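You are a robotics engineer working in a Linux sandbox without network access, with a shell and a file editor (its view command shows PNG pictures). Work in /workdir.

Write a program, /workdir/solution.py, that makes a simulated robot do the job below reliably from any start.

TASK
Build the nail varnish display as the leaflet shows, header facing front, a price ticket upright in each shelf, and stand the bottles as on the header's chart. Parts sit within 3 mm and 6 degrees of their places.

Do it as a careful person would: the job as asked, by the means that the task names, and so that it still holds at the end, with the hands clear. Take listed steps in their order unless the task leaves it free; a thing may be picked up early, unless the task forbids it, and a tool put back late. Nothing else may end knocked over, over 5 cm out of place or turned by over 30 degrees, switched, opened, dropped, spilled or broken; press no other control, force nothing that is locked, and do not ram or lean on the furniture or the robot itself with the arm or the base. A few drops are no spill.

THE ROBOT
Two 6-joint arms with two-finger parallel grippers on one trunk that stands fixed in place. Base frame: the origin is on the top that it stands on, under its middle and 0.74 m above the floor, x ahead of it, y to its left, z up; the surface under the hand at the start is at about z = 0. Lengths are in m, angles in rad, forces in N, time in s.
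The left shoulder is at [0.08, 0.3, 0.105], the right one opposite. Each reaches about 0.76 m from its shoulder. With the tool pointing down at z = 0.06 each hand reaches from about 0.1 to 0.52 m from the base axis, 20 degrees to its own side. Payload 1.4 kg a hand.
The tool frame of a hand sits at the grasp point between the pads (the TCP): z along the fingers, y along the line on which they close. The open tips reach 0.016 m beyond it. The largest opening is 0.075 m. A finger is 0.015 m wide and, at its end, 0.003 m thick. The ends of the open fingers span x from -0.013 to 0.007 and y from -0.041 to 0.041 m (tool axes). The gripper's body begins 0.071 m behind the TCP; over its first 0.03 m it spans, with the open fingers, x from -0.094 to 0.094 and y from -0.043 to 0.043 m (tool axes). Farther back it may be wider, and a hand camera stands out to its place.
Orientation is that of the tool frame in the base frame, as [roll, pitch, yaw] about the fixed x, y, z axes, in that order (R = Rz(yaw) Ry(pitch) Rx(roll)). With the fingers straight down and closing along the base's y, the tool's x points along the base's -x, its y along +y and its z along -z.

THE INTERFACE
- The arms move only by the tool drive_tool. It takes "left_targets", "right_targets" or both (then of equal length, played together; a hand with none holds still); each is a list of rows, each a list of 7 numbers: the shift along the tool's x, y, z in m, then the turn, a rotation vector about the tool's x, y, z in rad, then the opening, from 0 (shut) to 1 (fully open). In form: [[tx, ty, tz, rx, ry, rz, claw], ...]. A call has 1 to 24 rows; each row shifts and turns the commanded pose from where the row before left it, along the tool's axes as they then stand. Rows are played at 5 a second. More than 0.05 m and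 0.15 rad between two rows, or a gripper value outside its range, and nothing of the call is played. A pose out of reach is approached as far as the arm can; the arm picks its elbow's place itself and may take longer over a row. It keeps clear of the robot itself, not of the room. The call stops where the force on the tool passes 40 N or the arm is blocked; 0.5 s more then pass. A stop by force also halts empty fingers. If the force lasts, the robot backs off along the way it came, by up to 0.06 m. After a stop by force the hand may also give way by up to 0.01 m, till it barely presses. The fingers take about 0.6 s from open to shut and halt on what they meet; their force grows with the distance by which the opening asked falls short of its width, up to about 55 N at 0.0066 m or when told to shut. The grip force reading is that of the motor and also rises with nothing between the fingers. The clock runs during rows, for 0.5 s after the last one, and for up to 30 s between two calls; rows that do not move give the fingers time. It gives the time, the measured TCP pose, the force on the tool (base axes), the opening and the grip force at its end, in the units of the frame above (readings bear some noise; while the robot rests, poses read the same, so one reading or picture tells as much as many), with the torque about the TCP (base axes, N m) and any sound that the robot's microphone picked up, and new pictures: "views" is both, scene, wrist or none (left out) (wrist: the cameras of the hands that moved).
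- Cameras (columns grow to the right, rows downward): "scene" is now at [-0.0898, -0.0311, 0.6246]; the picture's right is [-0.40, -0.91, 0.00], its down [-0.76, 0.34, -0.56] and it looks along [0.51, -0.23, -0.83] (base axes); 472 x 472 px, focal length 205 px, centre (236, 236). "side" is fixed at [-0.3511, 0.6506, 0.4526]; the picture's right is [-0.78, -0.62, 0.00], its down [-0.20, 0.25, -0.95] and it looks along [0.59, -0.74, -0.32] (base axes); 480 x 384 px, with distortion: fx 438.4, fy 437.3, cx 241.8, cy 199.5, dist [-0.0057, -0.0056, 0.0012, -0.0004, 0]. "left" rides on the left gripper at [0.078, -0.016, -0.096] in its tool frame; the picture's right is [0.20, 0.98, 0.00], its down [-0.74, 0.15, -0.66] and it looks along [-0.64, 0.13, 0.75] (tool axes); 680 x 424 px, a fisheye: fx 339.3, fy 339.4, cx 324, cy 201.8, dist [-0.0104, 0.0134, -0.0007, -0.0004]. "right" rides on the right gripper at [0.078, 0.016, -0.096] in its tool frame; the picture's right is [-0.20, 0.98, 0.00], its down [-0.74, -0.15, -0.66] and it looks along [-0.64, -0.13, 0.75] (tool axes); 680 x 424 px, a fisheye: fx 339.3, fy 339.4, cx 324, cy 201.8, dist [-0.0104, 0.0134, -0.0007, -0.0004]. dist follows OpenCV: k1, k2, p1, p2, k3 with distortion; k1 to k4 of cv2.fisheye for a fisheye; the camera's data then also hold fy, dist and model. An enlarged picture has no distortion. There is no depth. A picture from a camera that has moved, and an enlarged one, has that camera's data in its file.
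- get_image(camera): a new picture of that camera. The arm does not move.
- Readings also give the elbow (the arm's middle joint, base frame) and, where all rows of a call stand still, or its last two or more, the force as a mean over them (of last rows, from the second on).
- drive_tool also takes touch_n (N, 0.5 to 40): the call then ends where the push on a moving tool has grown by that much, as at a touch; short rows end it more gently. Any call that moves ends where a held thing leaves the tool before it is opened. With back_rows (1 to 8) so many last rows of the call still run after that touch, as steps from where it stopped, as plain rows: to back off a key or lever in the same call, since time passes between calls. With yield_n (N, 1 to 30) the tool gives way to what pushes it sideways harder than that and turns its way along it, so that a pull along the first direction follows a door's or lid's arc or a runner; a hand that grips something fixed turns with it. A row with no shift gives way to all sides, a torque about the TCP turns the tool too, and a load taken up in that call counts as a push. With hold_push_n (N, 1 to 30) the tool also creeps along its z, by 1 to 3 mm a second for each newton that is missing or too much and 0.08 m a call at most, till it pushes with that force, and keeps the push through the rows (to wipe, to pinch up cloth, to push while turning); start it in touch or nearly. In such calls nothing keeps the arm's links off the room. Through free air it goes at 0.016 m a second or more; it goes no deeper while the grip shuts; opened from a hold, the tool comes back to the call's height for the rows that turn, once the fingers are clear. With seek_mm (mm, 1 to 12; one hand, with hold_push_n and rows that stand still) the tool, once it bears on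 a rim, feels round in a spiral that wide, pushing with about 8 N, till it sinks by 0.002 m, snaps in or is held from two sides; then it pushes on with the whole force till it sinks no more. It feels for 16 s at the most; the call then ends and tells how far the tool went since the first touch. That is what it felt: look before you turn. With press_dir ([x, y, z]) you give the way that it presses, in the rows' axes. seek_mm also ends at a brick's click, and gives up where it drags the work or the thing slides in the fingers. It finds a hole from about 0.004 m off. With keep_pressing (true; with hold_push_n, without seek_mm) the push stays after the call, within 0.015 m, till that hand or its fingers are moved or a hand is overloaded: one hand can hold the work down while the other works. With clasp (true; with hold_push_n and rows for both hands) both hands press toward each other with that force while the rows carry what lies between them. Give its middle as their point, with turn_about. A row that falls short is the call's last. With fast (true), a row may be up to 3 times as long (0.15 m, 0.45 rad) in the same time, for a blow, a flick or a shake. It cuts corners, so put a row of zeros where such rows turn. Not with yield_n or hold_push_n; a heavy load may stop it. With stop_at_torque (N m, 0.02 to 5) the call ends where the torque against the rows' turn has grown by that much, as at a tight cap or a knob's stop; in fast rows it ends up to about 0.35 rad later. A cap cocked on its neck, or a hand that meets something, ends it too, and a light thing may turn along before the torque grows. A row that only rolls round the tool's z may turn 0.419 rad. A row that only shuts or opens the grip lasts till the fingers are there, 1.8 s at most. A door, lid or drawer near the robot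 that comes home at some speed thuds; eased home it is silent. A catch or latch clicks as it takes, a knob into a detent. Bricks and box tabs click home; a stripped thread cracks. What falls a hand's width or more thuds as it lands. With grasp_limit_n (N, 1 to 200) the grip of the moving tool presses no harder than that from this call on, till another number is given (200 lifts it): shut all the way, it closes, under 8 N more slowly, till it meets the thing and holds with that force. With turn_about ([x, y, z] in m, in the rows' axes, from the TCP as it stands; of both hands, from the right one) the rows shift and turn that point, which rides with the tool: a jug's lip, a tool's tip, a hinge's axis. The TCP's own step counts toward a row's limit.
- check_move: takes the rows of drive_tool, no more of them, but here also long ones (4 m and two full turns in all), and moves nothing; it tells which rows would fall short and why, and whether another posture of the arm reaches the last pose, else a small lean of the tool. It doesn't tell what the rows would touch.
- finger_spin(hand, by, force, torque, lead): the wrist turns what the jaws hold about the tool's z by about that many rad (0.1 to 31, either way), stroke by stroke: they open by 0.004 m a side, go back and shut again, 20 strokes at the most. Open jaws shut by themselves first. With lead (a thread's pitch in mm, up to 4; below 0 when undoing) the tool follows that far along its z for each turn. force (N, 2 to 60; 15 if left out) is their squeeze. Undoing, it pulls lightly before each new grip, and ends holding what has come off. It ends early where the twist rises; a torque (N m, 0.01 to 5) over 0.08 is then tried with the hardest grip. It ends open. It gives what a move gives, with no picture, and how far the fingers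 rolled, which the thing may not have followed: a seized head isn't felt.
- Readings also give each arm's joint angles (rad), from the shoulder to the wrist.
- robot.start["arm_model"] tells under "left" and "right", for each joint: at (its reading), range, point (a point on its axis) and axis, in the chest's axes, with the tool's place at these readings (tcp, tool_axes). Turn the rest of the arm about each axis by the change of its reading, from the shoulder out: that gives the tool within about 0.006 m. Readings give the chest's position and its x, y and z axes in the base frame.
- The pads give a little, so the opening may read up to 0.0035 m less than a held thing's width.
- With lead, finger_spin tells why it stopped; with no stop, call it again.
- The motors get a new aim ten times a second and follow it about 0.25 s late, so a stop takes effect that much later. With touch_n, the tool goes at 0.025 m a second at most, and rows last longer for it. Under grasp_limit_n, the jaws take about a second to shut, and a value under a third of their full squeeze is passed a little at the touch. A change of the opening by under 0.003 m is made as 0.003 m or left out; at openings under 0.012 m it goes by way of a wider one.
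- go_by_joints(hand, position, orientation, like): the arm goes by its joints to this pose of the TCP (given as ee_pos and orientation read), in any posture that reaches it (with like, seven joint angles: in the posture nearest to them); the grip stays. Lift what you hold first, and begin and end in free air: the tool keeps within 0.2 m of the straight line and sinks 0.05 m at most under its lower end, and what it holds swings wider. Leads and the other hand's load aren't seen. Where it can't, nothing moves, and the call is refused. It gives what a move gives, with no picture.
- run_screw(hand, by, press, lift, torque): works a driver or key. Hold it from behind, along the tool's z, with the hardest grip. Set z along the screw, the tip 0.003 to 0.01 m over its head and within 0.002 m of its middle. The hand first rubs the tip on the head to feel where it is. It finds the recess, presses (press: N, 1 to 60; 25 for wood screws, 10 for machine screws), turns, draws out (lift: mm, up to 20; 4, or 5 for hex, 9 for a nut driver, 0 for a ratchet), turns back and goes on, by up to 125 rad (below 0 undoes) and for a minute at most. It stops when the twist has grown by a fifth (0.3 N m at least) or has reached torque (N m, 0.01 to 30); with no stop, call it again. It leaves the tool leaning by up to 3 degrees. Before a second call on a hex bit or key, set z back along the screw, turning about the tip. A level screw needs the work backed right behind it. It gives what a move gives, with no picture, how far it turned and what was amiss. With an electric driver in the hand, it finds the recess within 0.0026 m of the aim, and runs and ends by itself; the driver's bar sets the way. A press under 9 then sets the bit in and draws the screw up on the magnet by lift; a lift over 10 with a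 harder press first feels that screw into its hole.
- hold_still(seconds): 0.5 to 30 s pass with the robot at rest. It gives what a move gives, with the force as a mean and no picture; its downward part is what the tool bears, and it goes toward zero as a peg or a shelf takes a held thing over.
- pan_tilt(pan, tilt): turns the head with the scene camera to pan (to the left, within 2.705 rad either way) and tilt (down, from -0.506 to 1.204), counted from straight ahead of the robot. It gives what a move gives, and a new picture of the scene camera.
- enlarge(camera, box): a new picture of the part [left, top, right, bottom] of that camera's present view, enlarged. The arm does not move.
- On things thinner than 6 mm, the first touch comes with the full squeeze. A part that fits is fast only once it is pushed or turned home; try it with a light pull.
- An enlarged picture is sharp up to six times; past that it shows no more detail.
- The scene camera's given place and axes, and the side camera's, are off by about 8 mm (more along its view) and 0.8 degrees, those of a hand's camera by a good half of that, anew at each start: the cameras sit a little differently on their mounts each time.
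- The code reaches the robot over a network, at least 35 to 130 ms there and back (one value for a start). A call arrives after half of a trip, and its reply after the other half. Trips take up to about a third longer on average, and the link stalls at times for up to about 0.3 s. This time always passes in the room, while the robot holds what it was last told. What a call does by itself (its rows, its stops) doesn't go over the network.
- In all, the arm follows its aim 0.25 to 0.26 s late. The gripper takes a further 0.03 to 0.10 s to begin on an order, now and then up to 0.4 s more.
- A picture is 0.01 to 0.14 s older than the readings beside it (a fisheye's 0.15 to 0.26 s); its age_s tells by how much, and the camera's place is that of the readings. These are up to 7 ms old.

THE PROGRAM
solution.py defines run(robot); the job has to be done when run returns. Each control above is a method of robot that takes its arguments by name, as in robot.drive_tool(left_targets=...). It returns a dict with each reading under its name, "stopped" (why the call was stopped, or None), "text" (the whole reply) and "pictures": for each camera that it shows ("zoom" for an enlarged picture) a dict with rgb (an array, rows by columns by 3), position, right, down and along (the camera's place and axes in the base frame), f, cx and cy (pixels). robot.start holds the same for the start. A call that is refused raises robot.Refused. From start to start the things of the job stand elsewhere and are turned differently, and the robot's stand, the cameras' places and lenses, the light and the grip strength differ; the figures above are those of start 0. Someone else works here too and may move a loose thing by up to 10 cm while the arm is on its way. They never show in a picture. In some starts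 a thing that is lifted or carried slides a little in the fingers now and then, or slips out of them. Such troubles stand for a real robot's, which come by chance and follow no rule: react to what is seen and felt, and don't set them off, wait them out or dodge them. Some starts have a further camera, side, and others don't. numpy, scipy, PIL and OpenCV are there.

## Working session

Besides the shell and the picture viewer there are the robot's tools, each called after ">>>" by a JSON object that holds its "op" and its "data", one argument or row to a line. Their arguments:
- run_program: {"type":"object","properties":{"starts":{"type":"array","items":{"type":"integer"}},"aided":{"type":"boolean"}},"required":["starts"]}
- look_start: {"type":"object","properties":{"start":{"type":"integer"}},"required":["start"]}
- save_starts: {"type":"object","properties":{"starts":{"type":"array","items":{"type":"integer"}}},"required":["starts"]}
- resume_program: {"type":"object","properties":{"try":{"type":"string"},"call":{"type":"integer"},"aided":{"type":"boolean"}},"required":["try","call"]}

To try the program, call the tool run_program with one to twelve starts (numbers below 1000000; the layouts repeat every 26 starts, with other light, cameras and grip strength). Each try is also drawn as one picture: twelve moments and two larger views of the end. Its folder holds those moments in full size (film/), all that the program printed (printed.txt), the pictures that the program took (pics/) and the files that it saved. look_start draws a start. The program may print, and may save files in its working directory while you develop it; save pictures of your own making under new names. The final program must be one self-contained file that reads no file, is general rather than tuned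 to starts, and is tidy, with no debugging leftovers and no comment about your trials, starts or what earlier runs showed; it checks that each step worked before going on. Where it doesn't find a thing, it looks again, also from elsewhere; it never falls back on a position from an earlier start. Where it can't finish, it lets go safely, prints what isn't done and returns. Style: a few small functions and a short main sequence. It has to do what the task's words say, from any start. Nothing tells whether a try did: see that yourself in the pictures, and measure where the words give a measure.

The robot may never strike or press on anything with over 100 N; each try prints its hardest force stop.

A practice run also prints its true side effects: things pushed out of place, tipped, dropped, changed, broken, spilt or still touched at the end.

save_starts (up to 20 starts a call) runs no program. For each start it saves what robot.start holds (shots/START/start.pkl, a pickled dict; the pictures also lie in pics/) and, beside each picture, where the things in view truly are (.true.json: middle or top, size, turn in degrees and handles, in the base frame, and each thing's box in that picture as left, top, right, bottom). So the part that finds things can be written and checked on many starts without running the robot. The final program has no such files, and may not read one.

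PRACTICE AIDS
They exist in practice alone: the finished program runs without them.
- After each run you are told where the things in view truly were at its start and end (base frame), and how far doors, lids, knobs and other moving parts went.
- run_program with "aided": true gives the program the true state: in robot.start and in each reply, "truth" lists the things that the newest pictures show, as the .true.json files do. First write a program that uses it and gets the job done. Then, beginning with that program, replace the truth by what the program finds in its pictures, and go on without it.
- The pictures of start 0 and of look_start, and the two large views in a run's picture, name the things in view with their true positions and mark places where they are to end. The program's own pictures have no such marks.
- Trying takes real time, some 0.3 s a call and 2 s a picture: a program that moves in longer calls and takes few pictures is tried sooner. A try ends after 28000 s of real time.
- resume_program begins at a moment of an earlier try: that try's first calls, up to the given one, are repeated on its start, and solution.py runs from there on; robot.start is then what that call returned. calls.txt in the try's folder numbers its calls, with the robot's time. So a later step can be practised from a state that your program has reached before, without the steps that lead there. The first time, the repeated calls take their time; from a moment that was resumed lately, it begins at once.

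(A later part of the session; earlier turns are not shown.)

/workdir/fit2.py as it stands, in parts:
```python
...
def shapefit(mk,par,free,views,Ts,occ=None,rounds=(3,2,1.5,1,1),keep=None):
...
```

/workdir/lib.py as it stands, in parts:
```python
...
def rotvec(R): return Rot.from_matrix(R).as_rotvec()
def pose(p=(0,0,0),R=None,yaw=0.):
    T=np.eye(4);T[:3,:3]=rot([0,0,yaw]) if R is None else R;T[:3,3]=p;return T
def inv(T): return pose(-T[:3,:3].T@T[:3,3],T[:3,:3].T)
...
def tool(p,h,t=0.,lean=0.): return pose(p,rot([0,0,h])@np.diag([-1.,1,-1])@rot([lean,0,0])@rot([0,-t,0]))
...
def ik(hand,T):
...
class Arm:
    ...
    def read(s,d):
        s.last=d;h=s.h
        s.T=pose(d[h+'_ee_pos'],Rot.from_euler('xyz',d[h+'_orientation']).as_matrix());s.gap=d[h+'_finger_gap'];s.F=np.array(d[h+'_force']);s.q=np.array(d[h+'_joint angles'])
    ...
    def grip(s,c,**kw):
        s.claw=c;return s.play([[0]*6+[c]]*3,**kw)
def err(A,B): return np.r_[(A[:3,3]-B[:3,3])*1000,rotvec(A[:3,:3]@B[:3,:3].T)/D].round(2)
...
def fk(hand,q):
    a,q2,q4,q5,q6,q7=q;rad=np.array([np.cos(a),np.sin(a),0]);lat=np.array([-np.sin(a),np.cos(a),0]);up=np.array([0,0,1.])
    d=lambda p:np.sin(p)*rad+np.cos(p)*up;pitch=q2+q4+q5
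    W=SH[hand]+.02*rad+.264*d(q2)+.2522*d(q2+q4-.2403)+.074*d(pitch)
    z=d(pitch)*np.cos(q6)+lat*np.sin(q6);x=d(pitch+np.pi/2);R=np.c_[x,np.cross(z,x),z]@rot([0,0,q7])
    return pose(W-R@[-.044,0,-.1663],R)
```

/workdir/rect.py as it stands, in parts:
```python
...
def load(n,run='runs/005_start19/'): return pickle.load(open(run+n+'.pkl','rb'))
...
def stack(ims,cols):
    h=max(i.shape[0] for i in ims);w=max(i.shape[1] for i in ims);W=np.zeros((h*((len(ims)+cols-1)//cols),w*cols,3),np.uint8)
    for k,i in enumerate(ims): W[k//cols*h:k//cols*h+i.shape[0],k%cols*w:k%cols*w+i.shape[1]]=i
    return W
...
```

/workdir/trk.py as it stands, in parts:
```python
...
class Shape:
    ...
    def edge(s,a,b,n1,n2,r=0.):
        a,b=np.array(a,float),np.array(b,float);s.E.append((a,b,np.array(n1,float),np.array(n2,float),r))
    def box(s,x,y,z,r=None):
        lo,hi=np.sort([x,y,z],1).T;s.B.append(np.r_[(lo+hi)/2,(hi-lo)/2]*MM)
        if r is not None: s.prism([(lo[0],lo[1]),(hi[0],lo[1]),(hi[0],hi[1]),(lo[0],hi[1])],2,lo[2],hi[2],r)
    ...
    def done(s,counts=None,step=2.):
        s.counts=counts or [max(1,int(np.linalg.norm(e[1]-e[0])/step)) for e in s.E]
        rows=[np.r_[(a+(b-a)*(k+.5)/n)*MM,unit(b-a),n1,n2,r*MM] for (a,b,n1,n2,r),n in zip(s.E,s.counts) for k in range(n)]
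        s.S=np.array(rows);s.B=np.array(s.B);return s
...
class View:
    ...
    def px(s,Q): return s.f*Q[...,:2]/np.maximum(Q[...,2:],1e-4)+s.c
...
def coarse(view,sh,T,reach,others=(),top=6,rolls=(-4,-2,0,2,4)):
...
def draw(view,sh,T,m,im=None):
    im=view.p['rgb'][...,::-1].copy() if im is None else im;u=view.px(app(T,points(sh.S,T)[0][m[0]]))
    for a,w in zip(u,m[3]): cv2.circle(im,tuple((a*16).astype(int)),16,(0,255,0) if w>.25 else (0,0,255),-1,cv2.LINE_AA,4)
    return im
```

View /workdir/pics/m1.png

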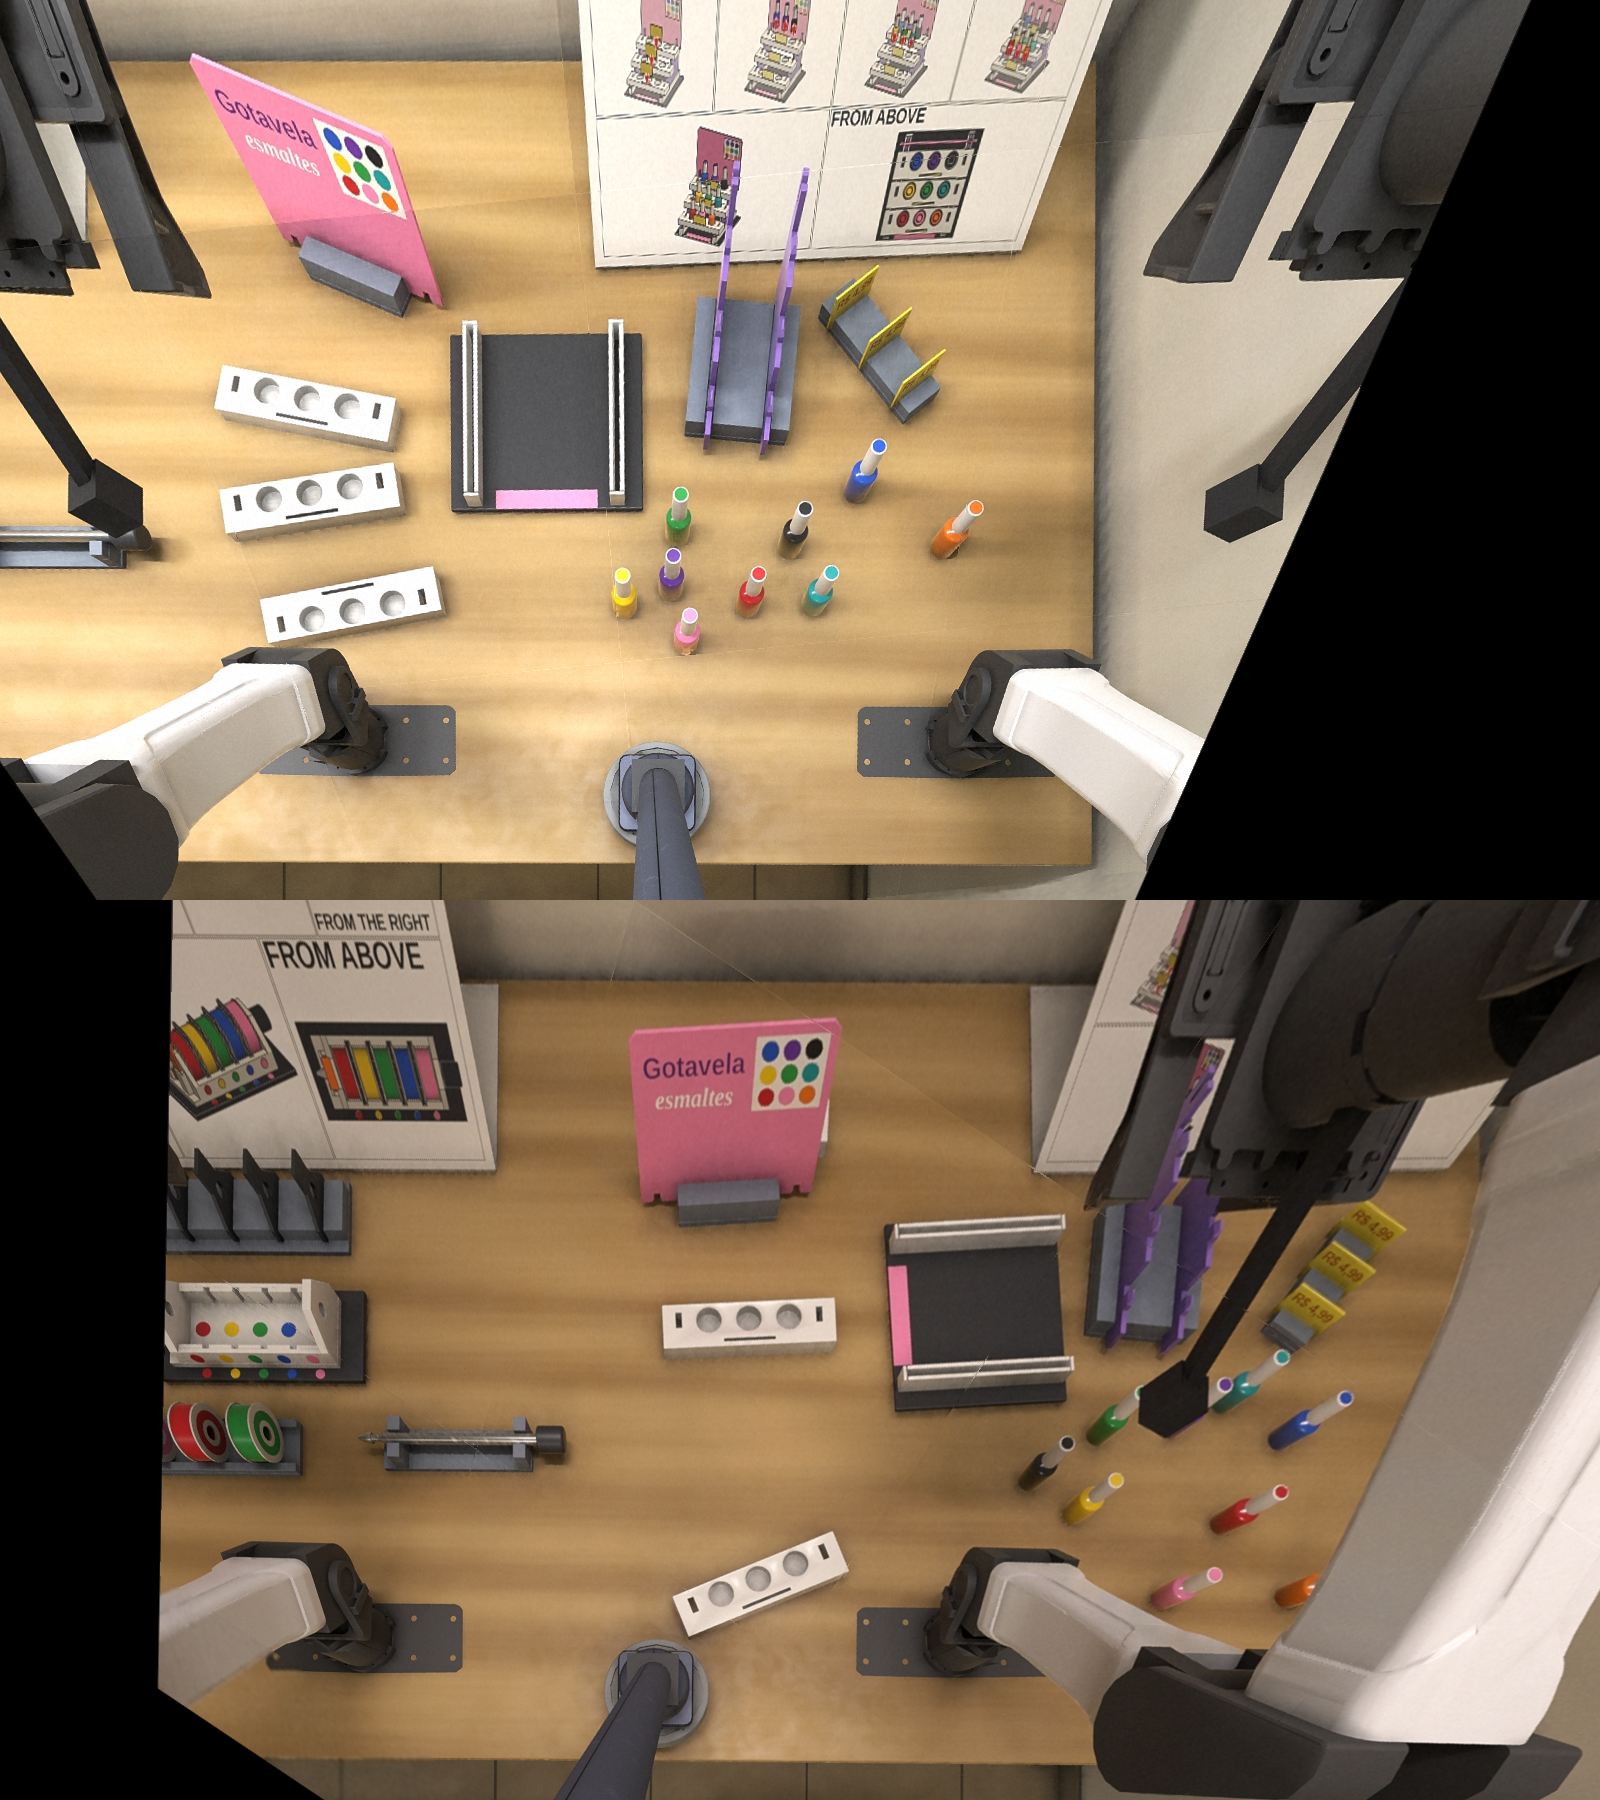

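```bash
cd /workdir; cat > solution.py <<'E'
import sys; sys.path.insert(0,'/workdir')
from lib import *
DB=np.array([.25,-.7,.9,-.65,.7,.55])*D
def run(robot):
    A=Arm(robot,'right');A.claw=0
    def goj(T): A.read(robot.go_by_joints(hand=A.h,position=list(T[:3,3]),orientation=list(Rot.from_matrix(T[:3,:3]).as_euler('xyz'))));A.C=T
    def play(Ts,**kw):
        rows=[]
        for T in Ts:
            d=inv(A.C)@T;rows.append([*d[:3,3],*rotvec(d[:3,:3]),0]);A.C=T
        return A.play(rows,**kw)
    at=lambda z,dx=0:tool([.29+dx,.035,z/1000],.7,15*D)
    def say(n): print(n,'z %.1f cmd %.1f'%(A.T[2,3]*1e3,A.C[2,3]*1e3),err(A.T,A.C),A.F,A.last['time_s'])
    def check(n):
        play([at(60)]);play([at(75)]);q=ik(A.h,A.C)[0];play([fk(A.h,q+DB*a) for a in [3,-3,3,-3,2.5,-2.5,2,-2,1.5,-1.5,1,0]]);say('  after '+n);goj(at(70));play([at(50),at(35)])
    goj(tool([.35,-.25,.24],0,45*D));goj(tool([.29,.035,.2],.7,40*D));A.grip(0);goj(at(70));play([at(50),at(35)]);check('none')
    for z in (25,20,15,10,5,0,-5,-10,-15):
        play([at(z)]);say('press');
    play([at(-15)]*3);say('still');play([at(20)]);check('deep')
    play([at(20),at(10),at(5)]);say('press');play([at(5)]*3);say('still');play([at(20)]);check('shallow')
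    d=play([at(z) for z in range(33,0,-2)],touch_n=4);say('touch');print(d['text'][:600]);A.C=A.T;check('touch, aim=read')
    play([at(z) for z in (30,26)]);d=play([at(26)]*12,hold_push_n=4);say('push');print(d['text'][:600]);A.C=A.T;play([A.C]*3);say('still');check('push, aim=read')
    play([at(z) for z in (30,26)]);d=play([at(26)]*12,hold_push_n=8,seek_mm=3,press_dir=list(A.C[:3,:3].T@[0,0,-1]));say('seek');print(d['text'][:900]);A.C=A.T;play([A.C]*3);say('still');check('seek, aim=read')
E
```

```text
(no output)
```

>>> {"op": "run_program", "data": {
  "starts": [19]
}}

```text
start 19: the program ran to its end; ended at 88 s after 56 calls; force stops 0; side effects: none; picture: runs/011_start19/film.png
truly, at the start (base frame, m): black display base middle [0.298, 0.041, 0.013], turned -89.0 degrees; purple stepped side middle [0.415, -0.108, 0.062], turned -97.0 degrees; purple stepped side middle [0.408, -0.164, 0.062], turned -97.0 degrees; white shelf bar middle [0.241, 0.273, 0.008], turned -78.0 degrees; white shelf bar middle [0.353, 0.37, 0.008], turned 113.0 degrees; white shelf bar middle [0.565, 0.067, 0.008], turned -175.0 degrees; pink header card middle [0.536, 0.228, 0.074], turned -67.0 degrees; yellow price ticket middle [0.375, -0.302, 0.023], turned -81.0 degrees; yellow price ticket middle [0.425, -0.294, 0.023], turned -81.0 degrees; yellow price ticket middle [0.474, -0.287, 0.023], turned -81.0 degrees; red nail varnish middle [0.173, -0.178, 0.033], turned -64.0 degrees; pink nail varnish middle [0.292, -0.228, 0.033], turned -80.0 degrees; orange nail varnish middle [0.164, -0.251, 0.033], turned -85.0 degrees; yellow nail varnish middle [0.285, -0.102, 0.033], turned -81.0 degrees; green nail varnish middle [0.168, -0.06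, 0.033], turned -128.0 degrees; teal nail varnish middle [0.292, -0.283, 0.033], turned 45.0 degrees
truly, at the end (base frame, m): black display base middle [0.298, 0.041, 0.013], turned -89.0 degrees; purple stepped side middle [0.415, -0.108, 0.062], turned -97.0 degrees; purple stepped side middle [0.408, -0.164, 0.062], turned -97.0 degrees; white shelf bar middle [0.241, 0.273, 0.008], turned -78.0 degrees; white shelf bar middle [0.353, 0.37, 0.008], turned 113.0 degrees; white shelf bar middle [0.565, 0.067, 0.008], turned -175.0 degrees; pink header card middle [0.536, 0.228, 0.074], turned -67.0 degrees; red nail varnish middle [0.173, -0.178, 0.033], turned -64.0 degrees; pink nail varnish middle [0.292, -0.228, 0.033], turned -80.0 degrees; orange nail varnish middle [0.164, -0.251, 0.033], turned -85.0 degrees; yellow nail varnish middle [0.285, -0.102, 0.033], turned -81.0 degrees; green nail varnish middle [0.168, -0.06, 0.033], turned -128.0 degrees; teal nail varnish middle [0.292, -0.283, 0.033], turned 45.0 degrees; blue nail varnish middle [0.231, -0.245, 0.033], turned -107.0 degrees; purple nail varnish middle [0.228, -0.091, 0.033], turned 152.0 degrees; black nail varnish middle [0.26, -0.165, 0.033], turned -20.0 degrees
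9, 0.442, 0.0, 1.316, 1.393, 1.559, 0.016]
left_elbow: [0.1929, 0.299, 0.3438]
right_ee_pos: [0.2907, 0.0378, 0.0274]
right_orientation: [3.136, 0.277, -2.44]
right_force: [-1.4, -1.7, 0.2]
right_ft_torque: [0.0, 0.04, 0.01]
right_finger_gap: 0.0
right_gripper_force: 34.3
right_joint angles: [0.972, 0.483, 0.0, 1.6, 0.787, 1.639, 0.26]
right_elbow: [0.1398, -0.182, 0.339
  after touch, aim=read z 71.8 cmd 75.0 [-1.7  -2.6  -3.2  -1.15  0.89  0.01] [ 0.2  0.1 -0.2] 47.0
push z 26.6 cmd 26.0 [ 2.1   4.1   0.6   0.91 -0.52 -0.04] [-0.5 -1.2  5.6] 53.0
time_s: 53.0
left_ee_pos: [0.3984, 0.2942, 0.1173]
left_orientation: [-3.13, -0.01, -3.135]
left_force: [-0.6, 0.3, -0.6]
left_mean force: [-0.12, -0.06, -0.21]
left_ft_torque: [-0.03, 0.0, 0.0]
left_finger_gap: 0.075
left_gripper_force: 0.1
left_joint angles: [0.009, 0.442, 0.0, 1.316, 1.393, 1.559, 0.016]
left_elbow: [0.1929, 0.299, 0.3438]
right_ee_pos: [0.2921, 0.0391, 0.0266]
right_orientation: [3.135, 0.279, -2.444]
right_force: [-0.5, -1.2, 5.6]
right_mean force: [-0.91, -0.61, 4.69]
right_ft_torque: [-0.05, 0.02, -0.03]
right_finger_gap: 0.0
right_gripper_force: 34.5
right_joint angles
still z 26.6 cmd 26.6 [-0.1  0.   0.   0.   0.   0. ] [-2.  -0.5  6.8] 54.2
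  after push, aim=read z 56.7 cmd 75.0 [  0.9   -1.7  -18.3   -1.39   0.91   0.26] [0.3 1.6 0.4] 58.9
seek z 26.5 cmd 26.0 [ 0.7   2.7   0.5   1.11 -0.59 -0.46] [-0.9 -3.1  9.9] 79.8
time_s: 79.8
left_ee_pos: [0.3984, 0.2943, 0.1173]
left_orientation: [-3.13, -0.01, -3.135]
left_force: [-0.1, -0.3, 0.8]
left_mean force: [-0.12, 0.01, -0.05]
left_ft_torque: [0.0, 0.04, 0.0]
left_finger_gap: 0.075
left_gripper_force: 0.1
left_joint angles: [0.009, 0.442, 0.0, 1.316, 1.393, 1.559, 0.016]
left_elbow: [0.1929, 0.299, 0.3438]
right_ee_pos: [0.2907, 0.0377, 0.0265]
right_orientation: [3.133, 0.282, -2.452]
right_force: [-0.9, -3.1, 9.9]
right_mean force: [-0.95, -1.38, 9.04]
right_ft_torque: [0.02, 0.02, 0.07]
right_finger_gap: 0.0
right_gripper_force: 34.2
right_joint angles: [0.97, 0.48, 0.0, 1.609, 0.778, 1.641, 0.271]
right_elbow: [0.14, -0.183, 0.3389]
right joints allow a turn about the tool's z of: [1.745, -2.443]
the right tool went since the first touch: [0.0001, 0.0, 0.0]
chest position: [-0.0001, -0.0, 0.105]
chest axes: [[1.0, 0.0, 0.0001], [0.0, 1.0, 0.0], [-0.
still z 26.5 cmd 26.5 [ 0.    0.    0.    0.04 -0.04 -0.34] [-0.2 -2.3  9.2] 81.0
  after seek, aim=read z 57.3 cmd 75.0 [ -2.2    1.3  -17.7   -1.21   0.69   0.43] [0.7 0.2 0.7] 85.8
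```

```bash
cd /workdir; cut -c1-220 runs/011_start19/printed.txt | grep -v '^right_\|^left_\|^chest\|^head' | head -70; head -20 runs/011_start19/calls.txt | cut -c1-200
```

```text
  after none z 72.2 cmd 75.0 [-0.5  -0.1  -2.8  -0.32  0.24  0.3 ] [-0.3 -0.6 -0.4] 11.2
press z 36.4 cmd 25.0 [-0.5   1.3  11.4   0.68 -0.49  0.26] [0.2 0.6 0.7] 13.9
press z 30.7 cmd 20.0 [ 0.    2.   10.7   0.83 -0.59  0.28] [-0.4  0.3  0.6] 14.8
press z 26.8 cmd 15.0 [ 0.2   2.5  11.8   0.9  -0.68  0.16] [-1.  -0.3  5.8] 15.6
press z 26.7 cmd 10.0 [ 0.1   2.6  16.7   0.9  -0.68  0.16] [-1.1  0.7  6.9] 16.4
press z 26.4 cmd 5.0 [ 0.    2.6  21.4   0.9  -0.68  0.16] [ 0.2  1.6 10.9] 17.2
press z 26.3 cmd 0.0 [-0.2   2.5  26.3   1.14 -0.78  0.19] [-0.7  0.7 13.9] 18.1
press z 26.1 cmd -5.0 [-0.2   2.4  31.1   1.4  -0.93  0.23] [-0.7 -0.2 15. ] 18.9
press z 25.9 cmd -10.0 [-0.3   2.5  35.9   1.44 -0.97  0.23] [-2.  -1.  17.1] 19.7
press z 25.7 cmd -15.0 [-0.3   2.4  40.7   1.6  -0.99  0.26] [-1.6 -1.6 18.8] 20.6
still z 25.7 cmd -15.0 [-0.3   2.4  40.7   1.6  -0.99  0.26] [-3.4 -2.1 19.4] 21.8
  after deep z 70.4 cmd 75.0 [-1.2   0.1  -4.6  -0.66  0.48  0.15] [2.7 2.1 0.4] 27.3
press z 26.6 cmd 5.0 [-2.3   0.2  21.6   0.26 -0.17  0.  ] [-1.6 -0.9 11.7] 30.4
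still z 26.5 cmd 5.0 [-2.3   0.2  21.5   0.26 -0.17  0.  ] [-0.1 -0.5 10.5] 31.7
  after shallow z 70.7 cmd 75.0 [-1.   -0.4  -4.3  -0.66  0.47  0.27] [ 0.   0.4 -0.7] 37.2
STOP stopped in row 13 (right hand): the force on the tool changed by as much as was asked; the commanded pose now lies on the row's line, as far along as the tool got
touch z 27.4 cmd 1.0 [ 0.7   2.8  26.4   0.8  -0.47  0.18] [-1.4 -1.7  0.2] 42.3
time_s: 42.3
  after touch, aim=read z 71.8 cmd 75.0 [-1.7  -2.6  -3.2  -1.15  0.89  0.01] [ 0.2  0.1 -0.2] 47.0
push z 26.6 cmd 26.0 [ 2.1   4.1   0.6   0.91 -0.52 -0.04] [-0.5 -1.2  5.6] 53.0
time_s: 53.0
still z 26.6 cmd 26.6 [-0.1  0.   0.   0.   0.   0. ] [-2.  -0.5  6.8] 54.2
  after push, aim=read z 56.7 cmd 75.0 [  0.9   -1.7  -18.3   -1.39   0.91   0.26] [0.3 1.6 0.4] 58.9
seek z 26.5 cmd 26.0 [ 0.7   2.7   0.5   1.11 -0.59 -0.46] [-0.9 -3.1  9.9] 79.8
time_s: 79.8
right joints allow a turn about the tool's z of: [1.745, -2.443]
the right tool went since the first touch: [0.0001, 0.0, 0.0]
still z 26.5 cmd 26.5 [ 0.    0.    0.    0.04 -0.04 -0.34] [-0.2 -2.3  9.2] 81.0
  after seek, aim=read z 57.3 cmd 75.0 [ -2.2    1.3  -17.7   -1.21   0.69   0.43] [0.7 0.2 0.7] 85.8
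1 1.3 s go_by_joints
2 2.7 s go_by_joints
3 4.3 s drive_tool
4 5.4 s go_by_joints
5 6.4 s drive_tool
6 7.3 s drive_tool
7 8.2 s drive_tool
8 11.2 s drive_tool
9 12.1 s go_by_joints
10 13.1 s drive_tool
11 13.9 s drive_tool
12 14.8 s drive_tool
13 15.6 s drive_tool
14 16.4 s drive_tool
15 17.2 s drive_tool
16 18.1 s drive_tool
17 18.9 s drive_tool
18 19.7 s drive_tool
19 20.6 s drive_tool
20 21.8 s drive_tool
```

```bash
cd /workdir
cat > fit3.py <<'E'
from fit2 import *
def arc(r,z,a0,a1,n): return [(r*np.cos(a*D),r*np.sin(a*D),z) for a in np.linspace(a0,a1,n+1)]
def bottle(p):
    s=Shape();f=(0,-.6,.8);s.B.append(np.array([0,0,0,1e-5,1e-5,1e-5]))
    def line(P):
        for a,b in zip(P,P[1:]): s.edge(a,b,f,f)
    line(arc(p['rt'],66-.5,0,180,10));line(arc(p['rd'],66,0,360,18));line(arc(p['rc'],p['zc'],195,345,8));line(arc(p['rb'],p['z0'],180,360,12))
    for w in (-1,1):
        line([(w*p['rc'],0,p['zc']+2),(w*p['rt'],0,65)]);line([(w*12,0,2),(w*12,0,30)])
    line(arc(12,p['zs'],0,40,4));line(arc(12,p['zs'],140,180,4))
    return s
par=dict(rt=7,rd=5.8,rc=7.3,zc=39,rb=11.8,z0=1,zs=32)
vs=[];Ts=[];sh=bottle(par).done(step=1)
for n,xy in (('b0_0',(.292,-.228)),('b0',(.292,-.283)),('b0',(.292,-.228)),('s0',(.292,-.283)),('s0',(.292,-.228)),('cb',(.173,-.178)),('cb',(.168,-.06)),('cb',(.26,-.165))):
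    v=View(load(n));d=np.array(xy)-v.T[:2,3];T0=inv(v.T)@pose([*xy,0],yaw=np.arctan2(d[1],d[0])-np.pi/2)
    T,s,m=coarse(v,sh,T0,v.f*(.02 if n[0]=='c' else .08),rolls=(-2,0,2));vs.append(v);Ts.append(T)
par,Ts,M,sh=shapefit(bottle,par,list(par),vs,Ts)
ims=[]
for v,T,m in zip(vs,Ts,M):
    im=draw(v,sh,T,m);c=v.px(app(T,[0,0,.033]));r=v.f*.04/app(T,[0,0,.033])[2];ims.append(cv2.warpAffine(im,np.array([[190/r,0,190-c[0]*190/r],[0,190/r,190-c[1]*190/r]]),(380,380)))
# holders
def hold(p):
    s=Shape();s.box((-p['x'],p['x']),(p['y0'],p['y1']),(-6,p['h']),.8);return s
cv2.imwrite('pics/m1.png',stack(ims,4))
E
python3 fit3.py
```

```text
{'rt': (7.14, 0.02), 'rd': (5.87, 0.02), 'rc': (7.27, 0.02), 'zc': (37.57, 0.08), 'rb': (11.77, 0.03), 'z0': (2.2, 0.22), 'zs': (30.88, 0.14)} rms 0.29 [np.float64(0.68), np.float64(0.79), np.float64(0.75), np.float64(0.58), np.float64(0.66), np.float64(0.67), np.float64(0.82), np.float64(0.66)]
```

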